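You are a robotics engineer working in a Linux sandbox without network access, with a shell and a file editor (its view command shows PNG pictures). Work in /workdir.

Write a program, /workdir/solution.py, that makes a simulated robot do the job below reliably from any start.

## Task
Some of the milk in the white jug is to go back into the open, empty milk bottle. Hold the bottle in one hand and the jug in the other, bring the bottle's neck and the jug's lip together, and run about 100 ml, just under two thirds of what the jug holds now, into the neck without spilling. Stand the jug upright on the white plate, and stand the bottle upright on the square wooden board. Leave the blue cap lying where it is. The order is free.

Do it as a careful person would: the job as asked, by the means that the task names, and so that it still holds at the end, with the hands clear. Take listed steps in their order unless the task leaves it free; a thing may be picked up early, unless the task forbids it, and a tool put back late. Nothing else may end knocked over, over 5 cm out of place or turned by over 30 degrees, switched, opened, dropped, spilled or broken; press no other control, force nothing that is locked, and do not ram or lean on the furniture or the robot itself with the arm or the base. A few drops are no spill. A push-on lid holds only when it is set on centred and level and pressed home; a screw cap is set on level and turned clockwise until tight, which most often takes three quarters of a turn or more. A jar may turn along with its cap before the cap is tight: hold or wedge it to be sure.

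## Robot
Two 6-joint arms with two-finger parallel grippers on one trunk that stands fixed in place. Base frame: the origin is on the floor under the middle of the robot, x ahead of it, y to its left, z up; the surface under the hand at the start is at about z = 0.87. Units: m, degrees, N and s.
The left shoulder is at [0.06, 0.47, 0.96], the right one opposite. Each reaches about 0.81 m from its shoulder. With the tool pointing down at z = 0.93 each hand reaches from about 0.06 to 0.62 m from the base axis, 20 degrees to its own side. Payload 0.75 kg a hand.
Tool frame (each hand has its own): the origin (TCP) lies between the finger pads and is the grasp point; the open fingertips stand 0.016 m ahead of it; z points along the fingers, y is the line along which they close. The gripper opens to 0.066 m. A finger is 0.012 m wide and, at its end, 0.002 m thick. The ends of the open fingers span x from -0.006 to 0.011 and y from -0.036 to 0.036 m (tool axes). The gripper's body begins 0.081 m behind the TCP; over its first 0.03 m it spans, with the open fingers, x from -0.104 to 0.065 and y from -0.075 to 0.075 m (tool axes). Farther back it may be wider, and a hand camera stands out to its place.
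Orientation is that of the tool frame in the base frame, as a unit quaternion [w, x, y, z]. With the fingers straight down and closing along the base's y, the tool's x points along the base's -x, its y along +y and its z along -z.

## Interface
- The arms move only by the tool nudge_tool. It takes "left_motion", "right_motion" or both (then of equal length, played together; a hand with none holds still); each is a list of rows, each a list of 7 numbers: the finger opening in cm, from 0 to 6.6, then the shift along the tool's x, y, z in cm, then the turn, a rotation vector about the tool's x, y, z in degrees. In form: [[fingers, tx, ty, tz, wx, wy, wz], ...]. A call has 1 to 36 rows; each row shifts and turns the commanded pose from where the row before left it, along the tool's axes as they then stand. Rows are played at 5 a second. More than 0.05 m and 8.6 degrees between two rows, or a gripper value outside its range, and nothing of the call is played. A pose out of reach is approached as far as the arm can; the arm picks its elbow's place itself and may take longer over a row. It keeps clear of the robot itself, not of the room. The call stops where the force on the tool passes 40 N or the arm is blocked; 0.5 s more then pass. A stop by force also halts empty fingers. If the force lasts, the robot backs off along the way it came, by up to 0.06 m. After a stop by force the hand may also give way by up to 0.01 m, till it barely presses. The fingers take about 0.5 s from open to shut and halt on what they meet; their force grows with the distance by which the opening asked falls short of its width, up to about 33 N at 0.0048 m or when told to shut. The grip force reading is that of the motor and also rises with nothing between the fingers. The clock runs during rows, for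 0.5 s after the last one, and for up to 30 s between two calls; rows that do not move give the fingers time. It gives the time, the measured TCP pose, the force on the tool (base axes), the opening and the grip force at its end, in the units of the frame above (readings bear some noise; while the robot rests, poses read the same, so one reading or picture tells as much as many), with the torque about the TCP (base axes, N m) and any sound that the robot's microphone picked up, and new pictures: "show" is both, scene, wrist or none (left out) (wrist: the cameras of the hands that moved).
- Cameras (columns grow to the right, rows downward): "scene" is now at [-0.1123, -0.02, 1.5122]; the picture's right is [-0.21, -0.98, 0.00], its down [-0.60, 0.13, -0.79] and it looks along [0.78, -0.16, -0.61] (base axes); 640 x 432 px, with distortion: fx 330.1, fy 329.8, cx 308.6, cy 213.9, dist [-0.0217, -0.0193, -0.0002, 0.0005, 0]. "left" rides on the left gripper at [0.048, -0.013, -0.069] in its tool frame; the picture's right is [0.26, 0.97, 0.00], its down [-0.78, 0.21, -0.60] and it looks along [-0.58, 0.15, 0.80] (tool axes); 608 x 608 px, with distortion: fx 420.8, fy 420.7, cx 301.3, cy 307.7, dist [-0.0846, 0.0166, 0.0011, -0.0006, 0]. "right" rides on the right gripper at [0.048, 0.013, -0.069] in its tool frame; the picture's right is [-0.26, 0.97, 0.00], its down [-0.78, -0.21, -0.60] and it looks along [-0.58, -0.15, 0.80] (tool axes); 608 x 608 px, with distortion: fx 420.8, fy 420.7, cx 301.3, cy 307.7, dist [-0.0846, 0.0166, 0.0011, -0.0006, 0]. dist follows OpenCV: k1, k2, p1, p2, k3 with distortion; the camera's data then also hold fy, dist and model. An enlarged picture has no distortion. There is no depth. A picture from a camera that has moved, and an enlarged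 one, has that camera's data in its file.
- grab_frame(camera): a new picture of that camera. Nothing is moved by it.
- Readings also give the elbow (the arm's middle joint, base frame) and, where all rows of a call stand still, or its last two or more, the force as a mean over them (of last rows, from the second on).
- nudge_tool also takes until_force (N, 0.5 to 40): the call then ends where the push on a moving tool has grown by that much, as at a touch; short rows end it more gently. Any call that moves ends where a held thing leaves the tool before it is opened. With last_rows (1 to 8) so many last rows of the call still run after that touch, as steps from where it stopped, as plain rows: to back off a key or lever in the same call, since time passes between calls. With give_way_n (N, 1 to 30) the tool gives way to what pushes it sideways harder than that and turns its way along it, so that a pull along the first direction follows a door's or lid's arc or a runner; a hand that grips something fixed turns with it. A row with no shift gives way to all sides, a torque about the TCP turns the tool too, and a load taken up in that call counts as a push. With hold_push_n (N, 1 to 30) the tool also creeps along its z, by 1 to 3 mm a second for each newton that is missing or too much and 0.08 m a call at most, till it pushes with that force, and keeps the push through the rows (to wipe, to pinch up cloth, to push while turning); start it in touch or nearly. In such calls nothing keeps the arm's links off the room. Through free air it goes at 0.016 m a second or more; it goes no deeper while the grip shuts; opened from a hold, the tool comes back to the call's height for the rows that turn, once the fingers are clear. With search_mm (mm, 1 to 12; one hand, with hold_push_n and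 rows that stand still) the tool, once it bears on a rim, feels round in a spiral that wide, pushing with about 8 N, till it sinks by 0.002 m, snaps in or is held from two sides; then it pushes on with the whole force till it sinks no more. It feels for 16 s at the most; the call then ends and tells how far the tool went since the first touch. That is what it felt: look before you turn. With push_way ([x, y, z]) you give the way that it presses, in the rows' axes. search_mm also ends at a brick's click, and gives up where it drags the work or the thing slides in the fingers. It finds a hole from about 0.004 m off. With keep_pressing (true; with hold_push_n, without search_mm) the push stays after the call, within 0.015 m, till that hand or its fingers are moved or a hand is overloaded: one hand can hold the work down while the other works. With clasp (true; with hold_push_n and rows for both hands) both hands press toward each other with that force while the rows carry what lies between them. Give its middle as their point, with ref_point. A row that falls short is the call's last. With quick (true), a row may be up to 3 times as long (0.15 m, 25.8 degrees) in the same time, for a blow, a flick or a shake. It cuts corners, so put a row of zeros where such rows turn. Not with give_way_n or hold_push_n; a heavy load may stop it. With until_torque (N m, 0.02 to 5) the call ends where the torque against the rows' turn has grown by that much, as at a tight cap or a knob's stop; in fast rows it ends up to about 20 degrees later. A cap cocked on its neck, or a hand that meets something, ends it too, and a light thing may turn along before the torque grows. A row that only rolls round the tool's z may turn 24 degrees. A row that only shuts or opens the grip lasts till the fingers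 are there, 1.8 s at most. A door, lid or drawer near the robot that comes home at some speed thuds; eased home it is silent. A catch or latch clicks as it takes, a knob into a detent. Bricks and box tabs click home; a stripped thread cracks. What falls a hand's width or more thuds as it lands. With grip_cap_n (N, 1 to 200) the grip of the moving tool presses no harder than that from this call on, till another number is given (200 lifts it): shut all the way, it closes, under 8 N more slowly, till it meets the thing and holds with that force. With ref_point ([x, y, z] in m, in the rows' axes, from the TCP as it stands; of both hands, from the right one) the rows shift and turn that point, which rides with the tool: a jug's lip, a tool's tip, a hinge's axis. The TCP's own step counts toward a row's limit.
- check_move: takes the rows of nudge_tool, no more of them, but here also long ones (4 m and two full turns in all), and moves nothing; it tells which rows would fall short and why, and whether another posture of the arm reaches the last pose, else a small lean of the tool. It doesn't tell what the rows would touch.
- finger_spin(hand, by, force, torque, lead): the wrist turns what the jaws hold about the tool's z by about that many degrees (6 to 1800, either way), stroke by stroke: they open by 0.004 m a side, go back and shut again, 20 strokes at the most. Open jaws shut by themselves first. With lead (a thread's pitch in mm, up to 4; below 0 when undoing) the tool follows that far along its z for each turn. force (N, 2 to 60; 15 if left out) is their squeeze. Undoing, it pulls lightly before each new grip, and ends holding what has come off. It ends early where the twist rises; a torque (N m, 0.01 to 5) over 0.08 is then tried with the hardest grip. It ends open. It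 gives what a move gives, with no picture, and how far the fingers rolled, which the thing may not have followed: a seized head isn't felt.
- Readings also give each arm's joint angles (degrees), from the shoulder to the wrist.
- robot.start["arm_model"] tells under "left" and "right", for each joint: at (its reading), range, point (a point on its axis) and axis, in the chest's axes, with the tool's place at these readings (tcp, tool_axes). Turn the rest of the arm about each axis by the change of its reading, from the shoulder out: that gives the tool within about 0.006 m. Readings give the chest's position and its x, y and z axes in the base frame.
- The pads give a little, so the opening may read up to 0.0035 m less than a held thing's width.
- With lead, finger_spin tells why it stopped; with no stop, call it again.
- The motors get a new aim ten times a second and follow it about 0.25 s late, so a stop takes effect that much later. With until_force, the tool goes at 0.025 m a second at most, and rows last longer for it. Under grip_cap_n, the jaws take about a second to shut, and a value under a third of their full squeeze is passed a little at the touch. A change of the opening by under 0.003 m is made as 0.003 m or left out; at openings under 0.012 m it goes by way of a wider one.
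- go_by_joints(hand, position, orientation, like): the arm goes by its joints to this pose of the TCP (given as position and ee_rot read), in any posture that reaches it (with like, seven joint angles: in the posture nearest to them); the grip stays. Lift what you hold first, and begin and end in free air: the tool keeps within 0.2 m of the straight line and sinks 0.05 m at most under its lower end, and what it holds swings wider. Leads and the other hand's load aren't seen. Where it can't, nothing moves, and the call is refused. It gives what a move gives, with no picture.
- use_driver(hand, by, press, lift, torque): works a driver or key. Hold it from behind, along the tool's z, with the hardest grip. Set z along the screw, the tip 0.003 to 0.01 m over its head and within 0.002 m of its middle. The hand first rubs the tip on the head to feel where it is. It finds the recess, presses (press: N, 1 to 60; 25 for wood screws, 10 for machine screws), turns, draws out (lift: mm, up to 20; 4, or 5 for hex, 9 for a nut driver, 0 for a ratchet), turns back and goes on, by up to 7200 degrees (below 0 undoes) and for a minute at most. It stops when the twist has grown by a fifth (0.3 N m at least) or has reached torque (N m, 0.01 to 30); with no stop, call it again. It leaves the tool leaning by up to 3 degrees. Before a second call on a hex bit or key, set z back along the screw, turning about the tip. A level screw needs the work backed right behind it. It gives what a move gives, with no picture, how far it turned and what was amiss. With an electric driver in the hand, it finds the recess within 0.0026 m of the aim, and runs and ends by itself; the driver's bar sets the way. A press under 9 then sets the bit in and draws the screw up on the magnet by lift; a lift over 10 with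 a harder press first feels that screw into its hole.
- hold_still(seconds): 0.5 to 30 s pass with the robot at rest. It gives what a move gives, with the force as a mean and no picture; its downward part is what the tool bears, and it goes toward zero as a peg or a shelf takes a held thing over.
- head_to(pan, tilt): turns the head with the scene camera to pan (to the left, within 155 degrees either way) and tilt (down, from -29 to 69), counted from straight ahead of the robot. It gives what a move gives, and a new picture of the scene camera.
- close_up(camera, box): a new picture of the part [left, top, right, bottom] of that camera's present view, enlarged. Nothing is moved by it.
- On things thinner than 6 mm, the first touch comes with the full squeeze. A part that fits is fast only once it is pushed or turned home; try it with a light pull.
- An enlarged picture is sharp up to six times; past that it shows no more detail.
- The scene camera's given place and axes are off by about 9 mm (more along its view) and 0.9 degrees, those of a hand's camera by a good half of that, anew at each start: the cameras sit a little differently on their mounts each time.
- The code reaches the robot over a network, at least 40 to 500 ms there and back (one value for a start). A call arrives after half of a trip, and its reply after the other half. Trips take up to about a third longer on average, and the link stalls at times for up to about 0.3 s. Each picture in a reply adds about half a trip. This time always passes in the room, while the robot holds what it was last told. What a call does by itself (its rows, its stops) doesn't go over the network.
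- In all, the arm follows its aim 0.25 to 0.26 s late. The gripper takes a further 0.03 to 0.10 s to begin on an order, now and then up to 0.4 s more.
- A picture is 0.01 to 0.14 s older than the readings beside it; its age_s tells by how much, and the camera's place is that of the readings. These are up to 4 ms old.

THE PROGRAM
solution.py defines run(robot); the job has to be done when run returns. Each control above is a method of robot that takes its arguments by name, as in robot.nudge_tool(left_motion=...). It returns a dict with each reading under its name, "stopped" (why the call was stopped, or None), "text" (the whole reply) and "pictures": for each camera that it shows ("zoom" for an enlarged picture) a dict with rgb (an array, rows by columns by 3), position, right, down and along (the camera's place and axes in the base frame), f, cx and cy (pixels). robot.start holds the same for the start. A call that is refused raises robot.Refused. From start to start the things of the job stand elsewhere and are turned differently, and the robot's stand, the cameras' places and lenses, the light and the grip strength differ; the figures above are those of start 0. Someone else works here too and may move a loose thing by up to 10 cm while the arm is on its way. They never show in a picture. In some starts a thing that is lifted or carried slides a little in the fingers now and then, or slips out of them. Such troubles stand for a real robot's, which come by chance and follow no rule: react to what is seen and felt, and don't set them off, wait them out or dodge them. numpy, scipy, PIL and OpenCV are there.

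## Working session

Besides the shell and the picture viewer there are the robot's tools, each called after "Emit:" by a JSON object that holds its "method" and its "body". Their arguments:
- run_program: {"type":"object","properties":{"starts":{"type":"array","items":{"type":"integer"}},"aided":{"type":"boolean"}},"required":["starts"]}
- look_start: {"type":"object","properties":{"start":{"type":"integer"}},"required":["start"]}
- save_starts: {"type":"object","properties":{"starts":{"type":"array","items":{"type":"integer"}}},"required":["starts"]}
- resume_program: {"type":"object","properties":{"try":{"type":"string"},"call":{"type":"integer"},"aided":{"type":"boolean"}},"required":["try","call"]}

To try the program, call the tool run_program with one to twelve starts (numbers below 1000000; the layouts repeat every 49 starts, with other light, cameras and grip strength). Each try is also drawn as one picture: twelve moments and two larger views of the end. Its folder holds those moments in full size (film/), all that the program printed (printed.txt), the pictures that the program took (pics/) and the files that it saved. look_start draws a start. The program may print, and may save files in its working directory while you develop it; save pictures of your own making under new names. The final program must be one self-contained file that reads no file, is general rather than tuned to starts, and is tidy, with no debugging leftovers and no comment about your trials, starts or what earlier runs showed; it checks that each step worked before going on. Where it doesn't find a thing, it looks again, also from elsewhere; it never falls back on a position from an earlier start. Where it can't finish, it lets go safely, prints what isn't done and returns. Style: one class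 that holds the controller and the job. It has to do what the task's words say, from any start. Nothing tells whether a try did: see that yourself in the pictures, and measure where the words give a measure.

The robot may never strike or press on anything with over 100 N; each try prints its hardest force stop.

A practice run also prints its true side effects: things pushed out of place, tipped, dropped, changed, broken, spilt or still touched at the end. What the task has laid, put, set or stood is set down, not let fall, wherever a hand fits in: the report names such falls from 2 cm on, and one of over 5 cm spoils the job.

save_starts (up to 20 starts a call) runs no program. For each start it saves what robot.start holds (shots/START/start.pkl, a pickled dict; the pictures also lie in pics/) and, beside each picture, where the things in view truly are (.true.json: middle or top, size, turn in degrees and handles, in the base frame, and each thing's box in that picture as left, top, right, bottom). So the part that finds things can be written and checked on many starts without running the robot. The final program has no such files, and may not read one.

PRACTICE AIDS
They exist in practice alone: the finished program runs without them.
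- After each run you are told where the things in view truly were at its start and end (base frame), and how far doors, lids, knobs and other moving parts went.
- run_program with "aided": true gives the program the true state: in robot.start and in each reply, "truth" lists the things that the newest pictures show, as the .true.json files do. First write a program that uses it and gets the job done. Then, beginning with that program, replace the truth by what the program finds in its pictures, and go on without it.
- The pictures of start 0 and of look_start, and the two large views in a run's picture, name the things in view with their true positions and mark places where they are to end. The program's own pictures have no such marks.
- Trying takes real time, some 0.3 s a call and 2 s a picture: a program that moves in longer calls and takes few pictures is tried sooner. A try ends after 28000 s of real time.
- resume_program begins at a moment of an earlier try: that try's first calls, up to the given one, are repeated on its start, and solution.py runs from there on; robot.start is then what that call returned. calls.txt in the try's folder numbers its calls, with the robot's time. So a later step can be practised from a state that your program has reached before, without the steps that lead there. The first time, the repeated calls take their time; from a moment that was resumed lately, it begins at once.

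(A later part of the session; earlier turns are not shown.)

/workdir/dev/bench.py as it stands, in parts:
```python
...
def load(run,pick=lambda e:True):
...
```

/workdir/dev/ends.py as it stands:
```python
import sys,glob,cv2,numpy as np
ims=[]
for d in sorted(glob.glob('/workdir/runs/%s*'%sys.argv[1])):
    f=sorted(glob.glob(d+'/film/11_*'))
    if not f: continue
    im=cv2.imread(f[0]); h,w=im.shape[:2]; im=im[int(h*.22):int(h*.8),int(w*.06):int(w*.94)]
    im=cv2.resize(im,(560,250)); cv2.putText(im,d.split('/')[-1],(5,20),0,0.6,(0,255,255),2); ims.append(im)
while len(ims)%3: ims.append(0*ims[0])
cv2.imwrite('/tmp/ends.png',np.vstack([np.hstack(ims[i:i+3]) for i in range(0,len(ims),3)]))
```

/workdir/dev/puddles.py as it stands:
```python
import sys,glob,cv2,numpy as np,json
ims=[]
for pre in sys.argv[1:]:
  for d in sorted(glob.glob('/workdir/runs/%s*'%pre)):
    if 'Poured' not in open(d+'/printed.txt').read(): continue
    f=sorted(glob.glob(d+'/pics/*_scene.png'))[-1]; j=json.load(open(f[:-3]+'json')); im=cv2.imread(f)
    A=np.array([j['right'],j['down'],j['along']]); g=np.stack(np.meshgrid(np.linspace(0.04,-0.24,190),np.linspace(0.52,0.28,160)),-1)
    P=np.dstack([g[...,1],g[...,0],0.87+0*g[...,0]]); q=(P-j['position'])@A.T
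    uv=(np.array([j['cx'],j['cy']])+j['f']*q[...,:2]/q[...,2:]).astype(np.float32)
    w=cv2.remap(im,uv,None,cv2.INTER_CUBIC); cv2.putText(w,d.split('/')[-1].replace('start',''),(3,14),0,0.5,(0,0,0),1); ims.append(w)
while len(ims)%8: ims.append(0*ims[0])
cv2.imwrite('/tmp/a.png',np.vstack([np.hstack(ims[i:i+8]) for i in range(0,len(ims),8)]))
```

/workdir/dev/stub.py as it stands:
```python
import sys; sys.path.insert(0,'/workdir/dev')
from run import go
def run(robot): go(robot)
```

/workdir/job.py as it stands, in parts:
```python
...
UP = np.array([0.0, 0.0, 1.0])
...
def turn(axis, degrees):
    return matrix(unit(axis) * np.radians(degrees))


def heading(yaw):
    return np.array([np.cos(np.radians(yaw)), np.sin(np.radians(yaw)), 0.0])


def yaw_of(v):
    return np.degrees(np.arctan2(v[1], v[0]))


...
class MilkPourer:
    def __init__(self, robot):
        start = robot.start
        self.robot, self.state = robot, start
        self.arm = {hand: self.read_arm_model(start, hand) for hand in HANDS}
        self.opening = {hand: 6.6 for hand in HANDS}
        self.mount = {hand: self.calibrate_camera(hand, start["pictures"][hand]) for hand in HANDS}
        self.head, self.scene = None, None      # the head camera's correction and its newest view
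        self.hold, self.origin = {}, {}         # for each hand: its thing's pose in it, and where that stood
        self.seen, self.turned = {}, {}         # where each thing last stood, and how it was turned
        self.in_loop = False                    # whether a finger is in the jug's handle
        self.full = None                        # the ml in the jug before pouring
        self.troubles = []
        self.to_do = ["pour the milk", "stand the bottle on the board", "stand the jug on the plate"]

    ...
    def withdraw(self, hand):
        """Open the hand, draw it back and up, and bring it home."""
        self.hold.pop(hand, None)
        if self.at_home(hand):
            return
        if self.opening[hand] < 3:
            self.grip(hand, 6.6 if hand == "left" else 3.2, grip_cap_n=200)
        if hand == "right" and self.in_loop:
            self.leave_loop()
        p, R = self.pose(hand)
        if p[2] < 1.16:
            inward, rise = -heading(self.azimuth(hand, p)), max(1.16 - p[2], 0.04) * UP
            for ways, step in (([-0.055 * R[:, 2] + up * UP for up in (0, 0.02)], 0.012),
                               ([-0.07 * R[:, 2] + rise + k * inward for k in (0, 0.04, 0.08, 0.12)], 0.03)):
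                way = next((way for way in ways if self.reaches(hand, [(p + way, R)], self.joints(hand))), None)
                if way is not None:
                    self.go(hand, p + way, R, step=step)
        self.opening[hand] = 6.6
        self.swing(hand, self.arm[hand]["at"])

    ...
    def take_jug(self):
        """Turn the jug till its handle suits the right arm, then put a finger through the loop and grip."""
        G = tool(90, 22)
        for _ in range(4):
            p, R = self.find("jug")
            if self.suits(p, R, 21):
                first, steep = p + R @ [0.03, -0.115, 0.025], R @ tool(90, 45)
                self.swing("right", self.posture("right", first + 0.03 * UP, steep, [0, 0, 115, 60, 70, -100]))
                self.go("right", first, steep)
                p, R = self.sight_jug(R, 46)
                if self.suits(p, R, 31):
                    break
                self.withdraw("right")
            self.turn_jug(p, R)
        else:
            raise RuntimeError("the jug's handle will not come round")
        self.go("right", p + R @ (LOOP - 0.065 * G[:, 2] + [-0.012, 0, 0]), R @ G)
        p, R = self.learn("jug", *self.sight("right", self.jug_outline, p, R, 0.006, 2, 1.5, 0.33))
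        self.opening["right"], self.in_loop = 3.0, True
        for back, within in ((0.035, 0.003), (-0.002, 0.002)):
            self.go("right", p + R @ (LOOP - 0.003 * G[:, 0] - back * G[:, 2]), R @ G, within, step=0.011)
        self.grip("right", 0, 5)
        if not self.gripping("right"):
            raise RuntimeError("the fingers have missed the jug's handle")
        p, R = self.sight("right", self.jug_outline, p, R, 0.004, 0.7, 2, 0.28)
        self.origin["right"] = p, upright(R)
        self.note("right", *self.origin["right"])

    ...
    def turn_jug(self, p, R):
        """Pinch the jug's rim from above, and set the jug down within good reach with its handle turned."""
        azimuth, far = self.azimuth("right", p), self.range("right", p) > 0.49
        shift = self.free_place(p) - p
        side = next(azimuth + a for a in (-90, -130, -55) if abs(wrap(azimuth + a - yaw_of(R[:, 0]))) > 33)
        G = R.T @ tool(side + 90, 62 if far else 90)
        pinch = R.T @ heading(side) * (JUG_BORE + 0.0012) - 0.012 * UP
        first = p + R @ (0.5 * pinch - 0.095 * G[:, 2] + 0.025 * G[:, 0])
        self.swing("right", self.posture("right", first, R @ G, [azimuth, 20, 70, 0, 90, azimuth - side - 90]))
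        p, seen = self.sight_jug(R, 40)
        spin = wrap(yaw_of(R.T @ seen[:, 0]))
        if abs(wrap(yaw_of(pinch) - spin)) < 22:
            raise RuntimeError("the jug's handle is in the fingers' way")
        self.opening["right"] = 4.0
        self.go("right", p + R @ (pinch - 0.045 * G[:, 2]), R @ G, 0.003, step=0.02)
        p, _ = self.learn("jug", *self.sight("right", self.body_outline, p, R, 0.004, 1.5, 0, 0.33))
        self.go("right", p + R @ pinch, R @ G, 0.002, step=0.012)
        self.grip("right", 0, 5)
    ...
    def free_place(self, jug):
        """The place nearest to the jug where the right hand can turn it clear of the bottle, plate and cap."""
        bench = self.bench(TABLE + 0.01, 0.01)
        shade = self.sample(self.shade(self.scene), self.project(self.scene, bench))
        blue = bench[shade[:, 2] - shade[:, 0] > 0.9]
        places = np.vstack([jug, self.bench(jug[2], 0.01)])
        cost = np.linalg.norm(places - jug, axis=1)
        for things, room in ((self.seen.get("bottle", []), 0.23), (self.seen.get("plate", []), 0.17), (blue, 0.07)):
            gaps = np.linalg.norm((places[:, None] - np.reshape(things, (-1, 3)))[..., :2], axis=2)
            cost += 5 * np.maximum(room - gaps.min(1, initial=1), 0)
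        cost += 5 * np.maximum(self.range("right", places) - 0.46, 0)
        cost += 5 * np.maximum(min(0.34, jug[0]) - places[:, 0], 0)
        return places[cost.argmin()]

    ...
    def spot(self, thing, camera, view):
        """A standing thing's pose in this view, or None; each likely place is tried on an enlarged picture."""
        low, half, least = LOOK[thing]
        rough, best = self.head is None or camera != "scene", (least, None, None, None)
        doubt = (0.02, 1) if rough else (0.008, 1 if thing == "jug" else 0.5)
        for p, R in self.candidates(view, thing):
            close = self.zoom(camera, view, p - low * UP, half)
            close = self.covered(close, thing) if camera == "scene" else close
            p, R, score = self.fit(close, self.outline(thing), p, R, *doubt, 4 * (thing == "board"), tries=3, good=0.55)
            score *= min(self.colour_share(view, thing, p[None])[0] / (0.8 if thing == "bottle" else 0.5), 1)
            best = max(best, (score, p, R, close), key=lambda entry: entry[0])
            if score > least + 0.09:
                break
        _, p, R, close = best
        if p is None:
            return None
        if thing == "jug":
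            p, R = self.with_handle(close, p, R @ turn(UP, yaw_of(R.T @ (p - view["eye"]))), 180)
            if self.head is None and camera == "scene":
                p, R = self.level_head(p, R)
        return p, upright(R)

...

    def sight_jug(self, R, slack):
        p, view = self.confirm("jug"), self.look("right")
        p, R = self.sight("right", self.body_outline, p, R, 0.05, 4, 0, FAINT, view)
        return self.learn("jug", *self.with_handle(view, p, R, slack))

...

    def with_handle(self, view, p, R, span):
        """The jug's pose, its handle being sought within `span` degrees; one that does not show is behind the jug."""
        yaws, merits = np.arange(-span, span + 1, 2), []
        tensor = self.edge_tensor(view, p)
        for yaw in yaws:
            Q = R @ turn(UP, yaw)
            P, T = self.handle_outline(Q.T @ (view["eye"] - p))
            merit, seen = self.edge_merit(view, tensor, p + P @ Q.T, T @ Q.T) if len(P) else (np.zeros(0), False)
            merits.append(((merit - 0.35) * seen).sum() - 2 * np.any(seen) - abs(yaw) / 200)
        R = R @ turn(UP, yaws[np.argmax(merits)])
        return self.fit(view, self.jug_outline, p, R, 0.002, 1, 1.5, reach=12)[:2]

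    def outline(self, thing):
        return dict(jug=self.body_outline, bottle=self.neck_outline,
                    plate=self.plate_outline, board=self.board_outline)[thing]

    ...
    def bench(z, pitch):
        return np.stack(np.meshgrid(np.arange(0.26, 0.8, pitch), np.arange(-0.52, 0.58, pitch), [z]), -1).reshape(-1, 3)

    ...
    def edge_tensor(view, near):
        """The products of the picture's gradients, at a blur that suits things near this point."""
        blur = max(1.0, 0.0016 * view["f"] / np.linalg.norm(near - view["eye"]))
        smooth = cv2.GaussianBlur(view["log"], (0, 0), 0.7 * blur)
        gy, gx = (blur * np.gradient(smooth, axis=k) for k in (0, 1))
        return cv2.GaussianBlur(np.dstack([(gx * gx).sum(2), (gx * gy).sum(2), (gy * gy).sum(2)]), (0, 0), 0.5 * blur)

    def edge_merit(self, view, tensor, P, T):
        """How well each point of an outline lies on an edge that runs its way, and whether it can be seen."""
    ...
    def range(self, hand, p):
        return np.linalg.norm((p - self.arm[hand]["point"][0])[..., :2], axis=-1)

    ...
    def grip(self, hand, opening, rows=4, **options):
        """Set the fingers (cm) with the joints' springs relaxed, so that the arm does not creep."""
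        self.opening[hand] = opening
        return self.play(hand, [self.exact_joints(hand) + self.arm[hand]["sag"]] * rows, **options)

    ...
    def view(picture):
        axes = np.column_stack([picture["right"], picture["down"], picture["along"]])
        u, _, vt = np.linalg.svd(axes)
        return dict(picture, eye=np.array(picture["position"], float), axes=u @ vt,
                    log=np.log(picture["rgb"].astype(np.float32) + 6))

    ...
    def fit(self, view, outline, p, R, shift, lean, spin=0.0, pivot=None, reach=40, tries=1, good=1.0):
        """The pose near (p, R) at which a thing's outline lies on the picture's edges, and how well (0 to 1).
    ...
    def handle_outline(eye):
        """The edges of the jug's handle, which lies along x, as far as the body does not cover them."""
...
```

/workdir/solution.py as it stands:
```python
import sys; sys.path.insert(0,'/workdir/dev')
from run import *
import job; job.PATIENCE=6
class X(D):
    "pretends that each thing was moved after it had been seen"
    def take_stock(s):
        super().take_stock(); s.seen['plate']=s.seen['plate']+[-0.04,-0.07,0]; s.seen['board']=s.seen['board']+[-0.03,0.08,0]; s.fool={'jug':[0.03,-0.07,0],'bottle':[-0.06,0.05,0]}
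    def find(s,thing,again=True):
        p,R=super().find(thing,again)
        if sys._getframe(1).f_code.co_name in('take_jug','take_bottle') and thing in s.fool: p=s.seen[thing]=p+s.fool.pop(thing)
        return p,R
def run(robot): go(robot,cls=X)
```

View /tmp/a.png

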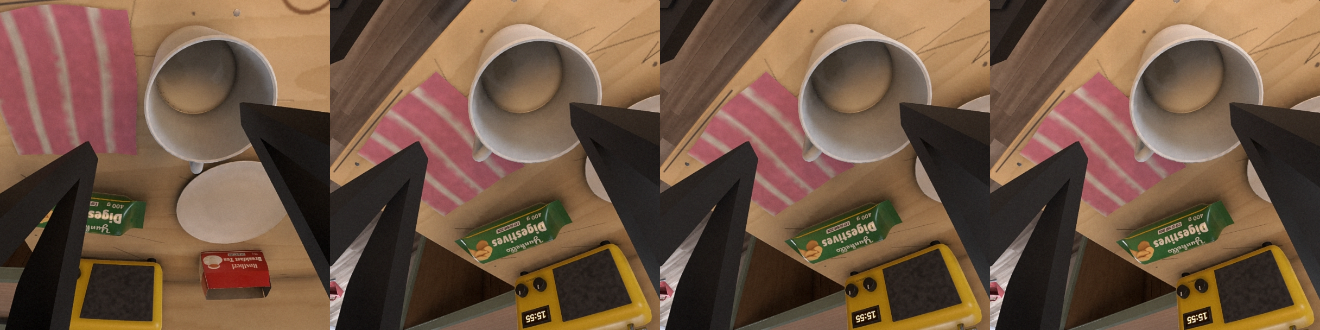

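```bash
cd /workdir; python3 - <<'E'
s=open('job.py').read()
def rep(a,b,n=1):
    global s
    assert s.count(a)==n,(a,s.count(a))
    s=s.replace(a,b)
a=s.index("    def with_handle(self"); b=s.index("    def outline(self, thing)")
s=s[:a]+'''    def with_handle(self, view, p, R):
        """The jug's pose with its handle, whose direction all views since the jug last moved vote on."""
        poses, merits = [R @ turn(UP, yaw - yaw_of(R[:, 0])) for yaw in range(0, 360, 2)], []
        tensor, viewpoint = self.edge_tensor(view, p), tuple(np.round(view["eye"] / 0.08))
        for Q in poses:
            P, T = self.handle_outline(Q.T @ (view["eye"] - p))
            merit, seen = self.edge_merit(view, tensor, p + P @ Q.T, T @ Q.T) if len(P) else (np.zeros(0), False)
            merits.append(((merit - 0.45) * seen).sum() - np.any(seen))
        self.votes.pop(viewpoint, None)
        total = np.array(merits) + sum(self.votes.values())
        self.votes[viewpoint] = maximum_filter1d(merits, 9, mode="wrap")
        total += 0.1 * gaussian_filter1d(np.clip(total, -1, 0), 15, mode="wrap")    # the middle of a hidden range
        return self.fit(view, self.jug_outline, p, poses[total.argmax()], 0.002, 1, 1.5, reach=12)[:2]

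'''+s[b:]
rep('''            p, R = self.with_handle(close, p, R @ turn(UP, yaw_of(R.T @ (p - view["eye"]))), 180)
''','''            if np.linalg.norm(p - self.seen.get("jug", p)) > 0.01:
                self.votes.clear()
            p, R = self.with_handle(close, p, R)
''')
rep("def sight_jug(self, R, slack):","def sight_jug(self, R):")
rep("self.with_handle(view, p, R, slack)","self.with_handle(view, p, R)")
rep("self.sight_jug(R, 46)","self.sight_jug(R)")
rep("self.sight_jug(R, 40)","self.sight_jug(R)")
rep('''            self.grip(hand, 6.6 if hand == "left" else 3.2, grip_cap_n=200)
''','''            self.grip(hand, 6.6 if hand == "left" else 3.2, grip_cap_n=200)
            self.votes.clear()
''')
rep('''        self.in_loop = False                    # whether''','''        self.votes = {}                         # for each viewpoint: how likely each direction of the jug's handle is
        self.in_loop = False                    # whether''')
rep('''        cost += 5 * np.maximum(min(0.34, jug[0]) - places[:, 0], 0)
''','''        cost += 20 * np.maximum(min(p[0] for p in self.seen.values()) - places[:, 0], 0)    # the bench's front edge
''')
open('job.py','w').write(s)
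E
cat > dev/free.py <<'E'
import json,glob,numpy as np,sys
sys.path.insert(0,'/workdir'); from job import *
for s in range(49):
    T={}
    for f in glob.glob('/workdir/shots/%d/pics/*.true.json'%s):
        j=json.load(open(f)); j=j if isinstance(j,list) else j.get('things',j)
        for t in j: T[t['name']]=t
    C=lambda n:np.array(T[n]['centre'][:2]); cloth=C('dish cloth'); e=cloth[0]-0.14; j=T['plastic water jug']; a=C('plastic water jug')-0.0184*heading(j['yaw'])[:2]
    cap=cloth+[-0.012,0.498]; cap=C('lid') if 'lid' in T else cap; pack=cloth+[0.187,-0.012]
    P=np.vstack([a,MilkPourer.bench(1,0.01)[:,:2]]); rng=np.linalg.norm(P-[.06,-.47],axis=1); cost=np.linalg.norm(P-a,axis=1)
    for t,room in((C('milk bottle'),.23),(C('side plate'),.17),(cap,.09)): cost+=5*np.maximum(room-np.linalg.norm(P-t,axis=1),0)
    cost+=5*np.maximum(rng-.46,0); old=P[(cost+5*np.maximum(min(.34,a[0])-P[:,0],0)).argmin()]
    k=(cost+20*np.maximum(min(a[0],C('veneered panel')[0],C('milk bottle')[0])-P[:,0],0)).argmin(); n=P[k]
    box=lambda p,c,h:np.linalg.norm(np.maximum(np.abs(p-c)-h,0))-0.047
    if np.linalg.norm(n-old)>0.012 or box(n,cloth,.097)<0.01: print(s,a.round(2),'old',old.round(2),'edge %.3f cloth %.2f'%(old[0]-e,box(old,cloth,.097)),'new',n.round(2),'edge %.3f rng %.2f cloth %.2f pack %.2f plate %.2f'%(n[0]-e,rng[k],box(n,cloth,.097),box(n,pack,[.04,.11]),np.linalg.norm(n-C('side plate'))))
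E
python3 dev/free.py
```

```text
8 [ 0.37 -0.21] old [ 0.36 -0.23] edge 0.068 cloth 0.14 new [ 0.38 -0.24] edge 0.088 rng 0.39 cloth 0.13 pack 0.22 plate 0.31
9 [ 0.41 -0.35] old [ 0.4  -0.35] edge 0.108 cloth 0.07 new [ 0.41 -0.36] edge 0.118 rng 0.37 cloth 0.06 pack 0.15 plate 0.33
11 [ 0.37 -0.2 ] old [ 0.35 -0.21] edge 0.108 cloth 0.16 new [ 0.37 -0.23] edge 0.128 rng 0.39 cloth 0.14 pack 0.20 plate 0.25
26 [ 0.46 -0.22] old [ 0.45 -0.23] edge 0.158 cloth 0.14 new [ 0.46 -0.24] edge 0.168 rng 0.46 cloth 0.13 pack 0.17 plate 0.24
29 [ 0.36 -0.26] old [ 0.35 -0.31] edge 0.108 cloth 0.01 new [ 0.36 -0.32] edge 0.118 rng 0.34 cloth 0.00 pack 0.13 plate 0.28
33 [ 0.4  -0.23] old [ 0.38 -0.27] edge 0.088 cloth 0.00 new [ 0.4  -0.28] edge 0.108 rng 0.39 cloth -0.01 pack 0.14 plate 0.27
43 [ 0.4 -0.2] old [ 0.38 -0.21] edge 0.088 cloth 0.16 new [ 0.4  -0.22] edge 0.108 rng 0.42 cloth 0.15 pack 0.22 plate 0.23
45 [ 0.42 -0.14] old [ 0.4  -0.16] edge 0.058 cloth 0.21 new [ 0.43 -0.2 ] edge 0.088 rng 0.46 cloth 0.17 pack 0.25 plate 0.28
47 [ 0.44 -0.01] old [ 0.37 -0.13] edge 0.128 cloth 0.24 new [ 0.41 -0.17] edge 0.168 rng 0.46 cloth 0.20 pack 0.23 plate 0.26
```

```bash
cd /workdir; cp solution.py dev/mover.py; cp dev/stub.py solution.py; python3 -c "import job"; awk 'length>120{print FNR": "length}' job.py
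```

```text
(no output)
```

Emit:
{"method": "run_program", "body": {"starts": [143,61,144,146,147,148,149,152,155,157], "aided": true}}

```text
start 143: the program ran to its end; ended at 175 s after 162 calls; force stops 0; side effects: none; picture: runs/041_start143/film.png
truly, at the start (base frame, m): milk bottle middle [0.523, 0.151, 0.991], turned -167.0 degrees; plastic water jug middle [0.435, -0.15, 0.935], turned -54.0 degrees; side plate middle [0.688, -0.088, 0.88], turned 85.0 degrees; veneered panel middle [0.534, 0.368, 0.879], turned 86.0 degrees; dish cloth middle [0.482, -0.518, 0.871], its own corners [[0.576, -0.617, 0.871], [0.582, -0.429, 0.871], [0.394, -0.422, 0.871], [0.388, -0.61, 0.871]], 100% lying open; sandwich press switch middle [0.629, 0.44, 0.898], turned to -7.0 degrees (shut -7.0, open 7.0)
truly, at the end (base frame, m): milk bottle middle [0.53, 0.365, 1.009], turned -145.0 degrees; plastic water jug middle [0.701, -0.099, 0.941], turned -49.0 degrees; side plate middle [0.688, -0.088, 0.88], turned 85.0 degrees; veneered panel middle [0.534, 0.368, 0.879], turned 86.0 degrees; dish cloth middle [0.482, -0.518, 0.871], its own corners [[0.576, -0.617, 0.871], [0.582, -0.429, 0.871], [0.394, -0.422, 0.871], [0.388, -0.61, 0.871]], 100% lying open
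truly, parts that move: sandwich press switch turns from -7 (shut) to 7 (open) degrees: -7 at the start, -7 to -7 on the way, -7 at the end; kitchen scale tare button slides from 0 (shut) to 2 (open) mm: -0 at the start, -0 to -0 on the way, -0 at the end; radio volume knob turns from 0 (shut) to 270 (open) degrees: 0 at the start, 0 to 0 on the way, 0 at the end; radio tuning knob turns from 0 (shut) to 270 (open) degrees: 0 at the start, 0 to 0 on the way, 0 at the end; sandwich press plate turns from 0 (shut) to 100 (open) degrees: -0 at the start, -0 to -0 on the way, -0 at the end
Poured 99 of 164 ml.
The bottle stands 6 mm from the middle of the board.
The jug stands 4 mm from the middle of the plate.
The job is done.

start 61: the program ran to its end; ended at 273 s after 216 calls; force stops 0; side effects: none; picture: runs/041_start61/film.png
truly, at the start (base frame, m): milk bottle middle [0.528, -0.117, 0.991], turned -105.0 degrees; plastic water jug middle [0.378, -0.4, 0.935], turned -3.0 degrees; side plate middle [0.584, -0.32, 0.88], turned -179.0 degrees; veneered panel middle [0.398, 0.079, 0.879], turned -16.0 degrees; dish cloth middle [0.382, -0.568, 0.871], its own corners [[0.476, -0.667, 0.871], [0.482, -0.479, 0.871], [0.294, -0.472, 0.871], [0.288, -0.66, 0.871]], 100% lying open; sandwich press switch middle [0.529, 0.39, 0.898], turned to -7.0 degrees (shut -7.0, open 7.0); packet of digestives middle [0.569, -0.58, 0.903], turned -100.0 degrees; sandwich press plate middle [0.643, 0.5, 0.963], turned to -0.0 degrees (shut 0.0, open 100.0); sandwich press middle [0.666, 0.5, 0.904], turned -90.0 degrees
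truly, at the end (base frame, m): milk bottle middle [0.399, 0.078, 1.009], turned -104.0 degrees; plastic water jug middle [0.593, -0.336, 0.941], turned -66.0 degrees; side plate middle [0.584, -0.32, 0.88], turned -179.0 degrees; veneered panel middle [0.398, 0.079, 0.879], turned -16.0 degrees; dish cloth middle [0.382, -0.568, 0.871], its own corners [[0.476, -0.667, 0.871], [0.482, -0.479, 0.871], [0.294, -0.472, 0.871], [0.288, -0.66, 0.871]], 100% lying open; sandwich press switch middle [0.529, 0.39, 0.898], turned to -7.0 degrees (shut -7.0, open 7.0); packet of digestives middle [0.569, -0.58, 0.903], turned -100.0 degrees; sandwich press plate middle [0.643, 0.5, 0.963], turned to -0.0 degrees (shut 0.0, open 100.0); sandwich press middle [0.666, 0.5, 0.904], turned -90.0 degrees
truly, parts that move: sandwich press switch turns from -7 (shut) to 7 (open) degrees: -7 at the start, -7 to -7 on the way, -7 at the end; sandwich press plate turns from 0 (shut) to 100 (open) degrees: -0 at the start, -0 to -0 on the way, -0 at the end; radio volume knob turns from 0 (shut) to 270 (open) degrees: 0 at the start, 0 to 0 on the way, 0 at the end; radio tuning knob turns from 0 (shut) to 270 (open) degrees: 0 at the start, 0 to 0 on the way, 0 at the end
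   ! STOP 61 stopped in row 4 (left hand): the held thing left the tool; the commanded pose is now the measured one
Trouble: the left hand was stopped: stopped in row 4 (left hand): the held thing left the tool; the commanded pose is now the measured one
Trouble: the bottle has slid down in the fingers
Poured 101 of 165 ml.
The bottle stands 1 mm from the middle of the board.
The jug stands 1 mm from the middle of the plate.
The job is done.

start 144: the program ran to its end; ended at 205 s after 165 calls; force stops 0; side effects: none; picture: runs/041_start144/film.png
truly, at the start (base frame, m): milk bottle middle [0.52, 0.015, 0.991], turned 159.0 degrees; plastic water jug middle [0.367, -0.248, 0.935], turned -85.0 degrees; side plate middle [0.62, -0.215, 0.88], turned 90.0 degrees; veneered panel middle [0.461, 0.288, 0.879], turned -43.0 degrees; dish cloth middle [0.382, -0.468, 0.871], its own corners [[0.476, -0.567, 0.871], [0.482, -0.379, 0.871], [0.294, -0.372, 0.871], [0.288, -0.56, 0.871]], 100% lying open; sandwich press switch middle [0.529, 0.49, 0.898], turned to -7.0 degrees (shut -7.0, open 7.0); packet of digestives middle [0.569, -0.48, 0.903], turned -100.0 degrees; sandwich press plate middle [0.643, 0.6, 0.963], turned to -0.0 degrees (shut 0.0, open 100.0)
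truly, at the end (base frame, m): milk bottle middle [0.466, 0.282, 1.009], turned 178.0 degrees; plastic water jug middle [0.629, -0.226, 0.941], turned -53.0 degrees; side plate middle [0.62, -0.215, 0.88], turned 90.0 degrees; veneered panel middle [0.461, 0.288, 0.879], turned -43.0 degrees; dish cloth middle [0.382, -0.468, 0.871], its own corners [[0.476, -0.567, 0.871], [0.482, -0.379, 0.871], [0.294, -0.372, 0.871], [0.288, -0.56, 0.871]], 100% lying open; sandwich press switch middle [0.529, 0.49, 0.898], turned to -7.0 degrees (shut -7.0, open 7.0); packet of digestives middle [0.569, -0.48, 0.903], turned -100.0 degrees; sandwich press plate middle [0.643, 0.6, 0.963], turned to -0.0 degrees (shut 0.0, open 100.0)
truly, parts that move: sandwich press switch turns from -7 (shut) to 7 (open) degrees: -7 at the start, -7 to -7 on the way, -7 at the end; sandwich press plate turns from 0 (shut) to 100 (open) degrees: -0 at the start, -0 to -0 on the way, -0 at the end; radio volume knob turns from 0 (shut) to 270 (open) degrees: 0 at the start, 0 to 0 on the way, 0 at the end; radio tuning knob turns from 0 (shut) to 270 (open) degrees: 0 at the start, 0 to 0 on the way, 0 at the end; kitchen scale tare button slides from 0 (shut) to 2 (open) mm: -0 at the start, -0 to -0 on the way, -0 at the end
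Poured 106 of 164 ml.
The bottle stands 8 mm from the middle of the board.
The jug stands 4 mm from the middle of the plate.
The job is done.

start 146: the program ran to its end; ended at 278 s after 221 calls; force stops 0; side effects: none; picture: runs/041_start146/film.png
truly, at the start (base frame, m): milk bottle middle [0.588, 0.085, 0.991], turned -109.0 degrees; plastic water jug middle [0.466, -0.251, 0.935], turned 11.0 degrees; side plate middle [0.718, -0.184, 0.88], turned 95.0 degrees; veneered panel middle [0.463, 0.305, 0.879], turned 101.0 degrees; dish cloth middle [0.482, -0.518, 0.871], its own corners [[0.576, -0.617, 0.871], [0.582, -0.429, 0.871], [0.394, -0.422, 0.871], [0.388, -0.61, 0.871]], 100% lying open; sandwich press switch middle [0.629, 0.44, 0.898], turned to -7.0 degrees (shut -7.0, open 7.0)
truly, at the end (base frame, m): milk bottle middle [0.461, 0.303, 1.009], turned -109.0 degrees; plastic water jug middle [0.727, -0.2, 0.941], turned -59.0 degrees; side plate middle [0.718, -0.184, 0.88], turned 95.0 degrees; veneered panel middle [0.463, 0.305, 0.879], turned 101.0 degrees; dish cloth middle [0.482, -0.518, 0.871], its own corners [[0.576, -0.617, 0.871], [0.582, -0.429, 0.871], [0.394, -0.422, 0.871], [0.388, -0.61, 0.871]], 100% lying open
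truly, parts that move: sandwich press switch turns from -7 (shut) to 7 (open) degrees: -7 at the start, -7 to -7 on the way, -7 at the end; radio volume knob turns from 0 (shut) to 270 (open) degrees: 0 at the start, 0 to 0 on the way, 0 at the end; radio tuning knob turns from 0 (shut) to 270 (open) degrees: 0 at the start, 0 to 0 on the way, 0 at the end; kitchen scale tare button slides from 0 (shut) to 2 (open) mm: -0 at the start, -0 to -0 on the way, -0 at the end; sandwich press plate turns from 0 (shut) to 100 (open) degrees: -0 at the start, -0 to -0 on the way, -0 at the end
Trouble: the jug's handle will not come round
Poured 105 of 166 ml.
The bottle stands 7 mm from the middle of the board.
The jug stands 2 mm from the middle of the plate.
The job is done.

start 147: the program ran to its end; ended at 175 s after 162 calls; force stops 0; side effects: none; picture: runs/041_start147/film.png
truly, at the start (base frame, m): milk bottle middle [0.485, -0.002, 0.991], turned 132.0 degrees; plastic water jug middle [0.352, -0.271, 0.935], turned 56.0 degrees; side plate middle [0.58, -0.233, 0.88], turned 93.0 degrees; veneered panel middle [0.473, 0.248, 0.879], turned -70.0 degrees; dish cloth middle [0.382, -0.468, 0.871], its own corners [[0.476, -0.567, 0.871], [0.482, -0.379, 0.871], [0.294, -0.372, 0.871], [0.288, -0.56, 0.871]], 100% lying open; sandwich press switch middle [0.529, 0.49, 0.898], turned to -7.0 degrees (shut -7.0, open 7.0); packet of digestives middle [0.569, -0.48, 0.903], turned -100.0 degrees; sandwich press plate middle [0.643, 0.6, 0.963], turned to -0.0 degrees (shut 0.0, open 100.0)
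truly, at the end (base frame, m): milk bottle middle [0.478, 0.244, 1.009], turned 155.0 degrees; plastic water jug middle [0.588, -0.246, 0.941], turned -54.0 degrees; side plate middle [0.58, -0.233, 0.88], turned 93.0 degrees; veneered panel middle [0.473, 0.248, 0.879], turned -70.0 degrees; dish cloth middle [0.382, -0.468, 0.871], its own corners [[0.476, -0.567, 0.871], [0.482, -0.379, 0.871], [0.294, -0.372, 0.871], [0.288, -0.56, 0.871]], 100% lying open; sandwich press switch middle [0.529, 0.49, 0.898], turned to -7.0 degrees (shut -7.0, open 7.0); packet of digestives middle [0.569, -0.48, 0.903], turned -100.0 degrees; sandwich press plate middle [0.643, 0.6, 0.963], turned to -0.0 degrees (shut 0.0, open 100.0)
truly, parts that move: sandwich press switch turns from -7 (shut) to 7 (open) degrees: -7 at the start, -7 to -7 on the way, -7 at the end; sandwich press plate turns from 0 (shut) to 100 (open) degrees: -0 at the start, -0 to -0 on the way, -0 at the end; radio volume knob turns from 0 (shut) to 270 (open) degrees: 0 at the start, 0 to 0 on the way, 0 at the end; radio tuning knob turns from 0 (shut) to 270 (open) degrees: 0 at the start, 0 to 0 on the way, 0 at the end; kitchen scale tare button slides from 0 (shut) to 2 (open) mm: -0 at the start, -0 to -0 on the way, -0 at the end
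Poured 108 of 164 ml.
The bottle stands 5 mm from the middle of the board.
The jug stands 1 mm from the middle of the plate.
The job is done.

start 148: the program ran to its end; ended at 178 s after 161 calls; force stops 0; side effects: none; picture: runs/041_start148/film.png
truly, at the start (base frame, m): milk bottle middle [0.593, 0.1, 0.991], turned 109.0 degrees; plastic water jug middle [0.338, -0.129, 0.935], turned -123.0 degrees; side plate middle [0.603, -0.12, 0.88], turned 168.0 degrees; veneered panel middle [0.382, 0.331, 0.879], turned -131.0 degrees; dish cloth middle [0.382, -0.468, 0.871], its own corners [[0.476, -0.567, 0.871], [0.482, -0.379, 0.871], [0.294, -0.372, 0.871], [0.288, -0.56, 0.871]], 100% lying open; sandwich press switch middle [0.529, 0.49, 0.898], turned to -7.0 degrees (shut -7.0, open 7.0); packet of digestives middle [0.569, -0.48, 0.903], turned -100.0 degrees; sandwich press plate middle [0.643, 0.6, 0.963], turned to -0.0 degrees (shut 0.0, open 100.0)
truly, at the end (base frame, m): milk bottle middle [0.38, 0.327, 1.009], turned 119.0 degrees; plastic water jug middle [0.616, -0.132, 0.941], turned -46.0 degrees; side plate middle [0.603, -0.12, 0.88], turned 168.0 degrees; veneered panel middle [0.382, 0.331, 0.879], turned -131.0 degrees; dish cloth middle [0.382, -0.468, 0.871], its own corners [[0.476, -0.567, 0.871], [0.482, -0.379, 0.871], [0.294, -0.372, 0.871], [0.288, -0.56, 0.871]], 100% lying open; packet of digestives middle [0.569, -0.48, 0.903], turned -100.0 degrees; sandwich press plate middle [0.643, 0.6, 0.963], turned to -0.0 degrees (shut 0.0, open 100.0)
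truly, parts that move: sandwich press switch turns from -7 (shut) to 7 (open) degrees: -7 at the start, -7 to -7 on the way, -7 at the end; sandwich press plate turns from 0 (shut) to 100 (open) degrees: -0 at the start, -0 to -0 on the way, -0 at the end; kitchen scale tare button slides from 0 (shut) to 2 (open) mm: -0 at the start, -0 to -0 on the way, -0 at the end; radio volume knob turns from 0 (shut) to 270 (open) degrees: 0 at the start, 0 to 0 on the way, 0 at the end; radio tuning knob turns from 0 (shut) to 270 (open) degrees: 0 at the start, 0 to 0 on the way, 0 at the end
Poured 96 of 164 ml.
The bottle stands 9 mm from the middle of the board.
The jug stands 1 mm from the middle of the plate.
The job is done.

start 149: the program ran to its end; ended at 199 s after 162 calls; force stops 0; side effects: none; picture: runs/041_start149/film.png
truly, at the start (base frame, m): milk bottle middle [0.41, 0.055, 0.991], turned 169.0 degrees; plastic water jug middle [0.463, -0.26, 0.935], turned 103.0 degrees; side plate middle [0.659, -0.119, 0.88], turned 82.0 degrees; veneered panel middle [0.458, 0.343, 0.879], turned 142.0 degrees; dish cloth middle [0.432, -0.568, 0.871], its own corners [[0.526, -0.667, 0.871], [0.532, -0.479, 0.871], [0.344, -0.472, 0.871], [0.338, -0.66, 0.871]], 100% lying open; sandwich press switch middle [0.579, 0.39, 0.898], turned to -7.0 degrees (shut -7.0, open 7.0); packet of digestives middle [0.619, -0.58, 0.903], turned -100.0 degrees; sandwich press plate middle [0.693, 0.5, 0.963], turned to -0.0 degrees (shut 0.0, open 100.0)
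truly, at the end (base frame, m): milk bottle middle [0.462, 0.341, 1.009], turned -159.0 degrees; plastic water jug middle [0.671, -0.133, 0.941], turned -48.0 degrees; side plate middle [0.659, -0.119, 0.88], turned 82.0 degrees; veneered panel middle [0.458, 0.343, 0.879], turned 142.0 degrees; dish cloth middle [0.432, -0.568, 0.871], its own corners [[0.526, -0.667, 0.871], [0.532, -0.479, 0.871], [0.344, -0.472, 0.871], [0.338, -0.66, 0.871]], 100% lying open; packet of digestives middle [0.619, -0.58, 0.903], turned -100.0 degrees; sandwich press plate middle [0.693, 0.5, 0.963], turned to -0.0 degrees (shut 0.0, open 100.0)
truly, parts that move: sandwich press switch turns from -7 (shut) to 7 (open) degrees: -7 at the start, -7 to -7 on the way, -7 at the end; sandwich press plate turns from 0 (shut) to 100 (open) degrees: -0 at the start, -0 to -0 on the way, -0 at the end; radio volume knob turns from 0 (shut) to 270 (open) degrees: 0 at the start, 0 to 0 on the way, 0 at the end; radio tuning knob turns from 0 (shut) to 270 (open) degrees: 0 at the start, 0 to 0 on the way, 0 at the end; kitchen scale tare button slides from 0 (shut) to 2 (open) mm: -0 at the start, -0 to -0 on the way, -0 at the end
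Poured 101 of 165 ml.
The bottle stands 4 mm from the middle of the board.
The jug stands 1 mm from the middle of the plate.
The job is done.

start 152: the program ran to its end; ended at 183 s after 158 calls; force stops 0; side effects: none; picture: runs/041_start152/film.png
truly, at the start (base frame, m): milk bottle middle [0.424, 0.018, 0.991], turned -18.0 degrees; plastic water jug middle [0.483, -0.161, 0.935], turned -107.0 degrees; side plate middle [0.67, -0.205, 0.88], turned 90.0 degrees; veneered panel middle [0.394, 0.215, 0.879], turned -107.0 degrees; dish cloth middle [0.432, -0.618, 0.871], its own corners [[0.526, -0.717, 0.871], [0.532, -0.529, 0.871], [0.344, -0.522, 0.871], [0.338, -0.71, 0.871]], 100% lying open; sandwich press switch middle [0.579, 0.34, 0.898], turned to -7.0 degrees (shut -7.0, open 7.0); packet of digestives middle [0.619, -0.63, 0.903], turned -100.0 degrees; sandwich press plate middle [0.693, 0.45, 0.963], turned to -0.0 degrees (shut 0.0, open 100.0)
truly, at the end (base frame, m): milk bottle middle [0.4, 0.217, 1.009], turned -4.0 degrees; plastic water jug middle [0.679, -0.218, 0.941], turned -55.0 degrees; side plate middle [0.67, -0.205, 0.88], turned 90.0 degrees; veneered panel middle [0.394, 0.215, 0.879], turned -107.0 degrees; dish cloth middle [0.432, -0.618, 0.871], its own corners [[0.526, -0.717, 0.871], [0.532, -0.529, 0.871], [0.344, -0.522, 0.871], [0.338, -0.71, 0.871]], 100% lying open; sandwich press plate middle [0.693, 0.45, 0.963], turned to -0.0 degrees (shut 0.0, open 100.0); packet of digestives middle [0.619, -0.63, 0.903], turned -100.0 degrees
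truly, parts that move: sandwich press switch turns from -7 (shut) to 7 (open) degrees: -7 at the start, -7 to -7 on the way, -7 at the end; sandwich press plate turns from 0 (shut) to 100 (open) degrees: -0 at the start, -0 to -0 on the way, -0 at the end; kitchen scale tare button slides from 0 (shut) to 2 (open) mm: -0 at the start, -0 to -0 on the way, -0 at the end; radio volume knob turns from 0 (shut) to 270 (open) degrees: 0 at the start, 0 to 0 on the way, 0 at the end; radio tuning knob turns from 0 (shut) to 270 (open) degrees: 0 at the start, 0 to 0 on the way, 0 at the end
Poured 105 of 164 ml.
The bottle stands 4 mm from the middle of the board.
The jug stands 2 mm from the middle of the plate.
The job is done.

start 155: the program ran to its end; ended at 214 s after 160 calls; force stops 0; side effects: none; picture: runs/041_start155/film.png
truly, at the start (base frame, m): milk bottle middle [0.49, -0.04, 0.991], turned 85.0 degrees; plastic water jug middle [0.37, -0.233, 0.935], turned -99.0 degrees; side plate middle [0.67, -0.123, 0.88], turned 90.0 degrees; veneered panel middle [0.458, 0.307, 0.879], turned -131.0 degrees; dish cloth middle [0.432, -0.518, 0.871], its own corners [[0.526, -0.617, 0.871], [0.532, -0.429, 0.871], [0.344, -0.422, 0.871], [0.338, -0.61, 0.871]], 100% lying open; sandwich press switch middle [0.579, 0.44, 0.898], turned to -7.0 degrees (shut -7.0, open 7.0); packet of digestives middle [0.619, -0.53, 0.903], turned -100.0 degrees; sandwich press plate middle [0.693, 0.55, 0.963], turned to -0.0 degrees (shut 0.0, open 100.0)
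truly, at the end (base frame, m): milk bottle middle [0.464, 0.304, 1.009], turned 110.0 degrees; plastic water jug middle [0.676, -0.138, 0.941], turned -58.0 degrees; side plate middle [0.67, -0.123, 0.88], turned 90.0 degrees; veneered panel middle [0.458, 0.307, 0.879], turned -131.0 degrees; dish cloth middle [0.432, -0.518, 0.871], its own corners [[0.526, -0.617, 0.871], [0.532, -0.429, 0.871], [0.344, -0.422, 0.871], [0.338, -0.61, 0.871]], 100% lying open; packet of digestives middle [0.619, -0.53, 0.903], turned -100.0 degrees; sandwich press plate middle [0.693, 0.55, 0.963], turned to -0.0 degrees (shut 0.0, open 100.0)
truly, parts that move: sandwich press switch turns from -7 (shut) to 7 (open) degrees: -7 at the start, -7 to -7 on the way, -7 at the end; sandwich press plate turns from 0 (shut) to 100 (open) degrees: -0 at the start, -0 to -0 on the way, -0 at the end; radio volume knob turns from 0 (shut) to 270 (open) degrees: 0 at the start, 0 to 0 on the way, 0 at the end; radio tuning knob turns from 0 (shut) to 270 (open) degrees: 0 at the start, 0 to 0 on the way, 0 at the end; kitchen scale tare button slides from 0 (shut) to 2 (open) mm: -0 at the start, -0 to -0 on the way, -0 at the end
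Poured 98 of 164 ml.
The bottle stands 5 mm from the middle of the board.
The jug stands 1 mm from the middle of the plate.
The job is done.

start 157: the program ran to its end; ended at 186 s after 157 calls; force stops 0; side effects: none; picture: runs/041_start157/film.png
truly, at the start (base frame, m): milk bottle middle [0.413, 0.075, 0.991], turned -130.0 degrees; plastic water jug middle [0.359, -0.211, 0.935], turned 106.0 degrees; side plate middle [0.62, -0.099, 0.88], turned 90.0 degrees; veneered panel middle [0.42, 0.32, 0.879], turned 161.0 degrees; dish cloth middle [0.382, -0.568, 0.871], its own corners [[0.476, -0.667, 0.871], [0.482, -0.479, 0.871], [0.294, -0.472, 0.871], [0.288, -0.66, 0.871]], 100% lying open; sandwich press switch middle [0.529, 0.39, 0.898], turned to -7.0 degrees (shut -7.0, open 7.0); packet of digestives middle [0.569, -0.58, 0.903], turned -100.0 degrees; sandwich press plate middle [0.643, 0.5, 0.963], turned to -0.0 degrees (shut 0.0, open 100.0); sandwich press middle [0.666, 0.5, 0.904], turned -90.0 degrees
truly, at the end (base frame, m): milk bottle middle [0.424, 0.32, 1.009], turned -107.0 degrees; plastic water jug middle [0.634, -0.11, 0.941], turned -46.0 degrees; side plate middle [0.62, -0.099, 0.88], turned 90.0 degrees; veneered panel middle [0.42, 0.32, 0.879], turned 161.0 degrees; dish cloth middle [0.382, -0.568, 0.871], its own corners [[0.476, -0.667, 0.871], [0.482, -0.479, 0.871], [0.294, -0.472, 0.871], [0.288, -0.66, 0.871]], 100% lying open; sandwich press plate middle [0.643, 0.5, 0.963], turned to -0.0 degrees (shut 0.0, open 100.0); packet of digestives middle [0.569, -0.58, 0.903], turned -100.0 degrees; sandwich press middle [0.666, 0.5, 0.904], turned -90.0 degrees
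truly, parts that move: sandwich press switch turns from -7 (shut) to 7 (open) degrees: -7 at the start, -7 to -7 on the way, -7 at the end; sandwich press plate turns from 0 (shut) to 100 (open) degrees: -0 at the start, -0 to -0 on the way, -0 at the end; kitchen scale tare button slides from 0 (shut) to 2 (open) mm: -0 at the start, -0 to -0 on the way, -0 at the end; radio volume knob turns from 0 (shut) to 270 (open) degrees: 0 at the start, 0 to 0 on the way, 0 at the end; radio tuning knob turns from 0 (shut) to 270 (open) degrees: 0 at the start, 0 to 0 on the way, 0 at the end
Poured 98 of 165 ml.
The bottle stands 2 mm from the middle of the board.
The jug stands 4 mm from the middle of the plate.
The job is done.
```

```bash
cd /workdir && ls && ls runs | tail -15 && grep -n -i -E "with_handle|turn_jug|handle" runs/041_start146/trace.txt | head -60; cat runs/041_start146/printed.txt | head -50
```

```text
__pycache__
core.py
dev
job.py
lib.py
pics
runs
shots
solution.py
start0
vis.py
038_start136
039_start136
040_start141
040_start142
040_start143
041_start143
041_start144
041_start146
041_start147
041_start148
041_start149
041_start152
041_start155
041_start157
041_start61
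4:  2   1.7   fit1 with_handle jug 0.58 [ 0.4492 -0.2568  1.0026] d [ 0.  0. -0.] tilt 0.4 yaw -24 T [0.466, -0.251, 0.935] 11.0 0
19: 10   1.7   fit6 with_handle jug 0.59 [ 0.4485 -0.2527  1.0005] d [-0.  0.  0.] tilt 0.0 yaw -24 T [0.466, -0.251, 0.935] 11.0 0
25: 14  10.1   fit8 with_handle jug 0.59 [ 0.4485 -0.2527  1.0004] d [-0.  0.  0.] tilt 0.0 yaw -24 T [0.466, -0.251, 0.935] 11.0 0
27: 15  10.1   fit10 with_handle jug 0.59 [ 0.4514 -0.256   1.0046] d [-0. -0.  0.] tilt 1.1 yaw 10 T [0.466, -0.251, 0.935] 11.0 0
33: 18  18.2 turn_jug
38: 21  21.3   fit12 with_handle jug 0.59 [ 0.4485 -0.2527  1.0004] d [-0.  0.  0.] tilt 0.0 yaw 6 T [0.466, -0.251, 0.935] 11.0 0
45: 22  21.3   fit19 with_handle jug 0.54 [ 0.4467 -0.252   1.0009] d [0. 0. 0.] tilt 0.5 yaw 12 T [0.466, -0.251, 0.935] 11.0 0
63: 35  40.5   fit22 with_handle jug 0.57 [ 0.4488 -0.2555  1.    ] d [ 0. -0. -0.] tilt 0.0 yaw 16 T [0.464, -0.265, 0.935] -27.0 0
64: 35  40.5 turn_jug
69: 38  44.4   fit24 with_handle jug 0.58 [ 0.4488 -0.2555  1.    ] d [-0.  0.  0.] tilt 0.0 yaw 16 T [0.464, -0.265, 0.935] -27.0 0
76: 39  44.4   fit31 with_handle jug 0.55 [ 0.4478 -0.2552  1.0006] d [ 0. -0.  0.] tilt 0.2 yaw 18 T [0.464, -0.265, 0.935] -27.0 0
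96: 54  65.6   fit34 with_handle jug 0.58 [ 0.4454 -0.2563  1.0006] d [-0.  0.  0.] tilt 0.0 yaw -69 T [0.452, -0.275, 0.935] -69.0 0
97: 54  65.6 turn_jug
102: 57  69.6   fit36 with_handle jug 0.58 [ 0.4455 -0.2564  1.0006] d [-0.  0.  0.] tilt 0.0 yaw -68 T [0.452, -0.275, 0.935] -69.0 0
109: 58  69.6   fit43 with_handle jug 0.51 [ 0.4459 -0.2563  1.0006] d [-0.  0. -0.] tilt 0.4 yaw -69 T [0.452, -0.275, 0.935] -69.0 0
128: 72  91.0   fit46 with_handle jug 0.57 [ 0.4472 -0.2579  1.0006] d [-0.  0.  0.] tilt 0.0 yaw 16 T [0.464, -0.266, 0.935] -23.0 0
129: 72  91.0 turn_jug
134: 75  94.9   fit48 with_handle jug 0.56 [ 0.4479 -0.2581  1.0001] d [-0.  0.  0.] tilt 0.0 yaw 16 T [0.464, -0.266, 0.935] -23.0 0
137: 76  94.9   fit51 with_handle jug 0.54 [ 0.4471 -0.2581  1.0011] d [-0. -0.  0.] tilt 0.1 yaw -24 T [0.464, -0.266, 0.935] -23.0 0
152: 87 112.8   EXC take_jug the jug's handle will not come round
153: 87 112.8   EXC pour the jug's handle will not come round
164: 89 112.8   fit54 with_handle jug 0.60 [ 0.4485 -0.2605  1.0005] d [ 0.  0. -0.] tilt 0.0 yaw -26 T [0.465, -0.27, 0.935] -27.0 0
170: 93 118.0   fit56 with_handle jug 0.60 [ 0.4485 -0.2604  1.0005] d [-0.  0.  0.] tilt 0.0 yaw -26 T [0.465, -0.27, 0.935] -27.0 0
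172: 94 118.0   fit58 with_handle jug 0.56 [ 0.4491 -0.2615  0.9993] d [-0. -0.  0.] tilt 0.3 yaw -28 T [0.465, -0.27, 0.935] -27.0 0
411:215 267.7   fit182 with_handle jug 0.54 [ 0.7189 -0.1829  1.006 ] d [-0.  0. -0.] tilt 0.0 yaw -59 T [0.727, -0.2, 0.941] -59.0 0
418:220 276.9   fit184 with_handle jug 0.55 [ 0.7177 -0.1828  1.0067] d [-0.  0.  0.] tilt 0.0 yaw -59 T [0.727, -0.2, 0.941] -59.0 0
Trouble: the jug's handle will not come round
Poured 105 of 166 ml.
The bottle stands 7 mm from the middle of the board.
The jug stands 2 mm from the middle of the plate.
The job is done.
```

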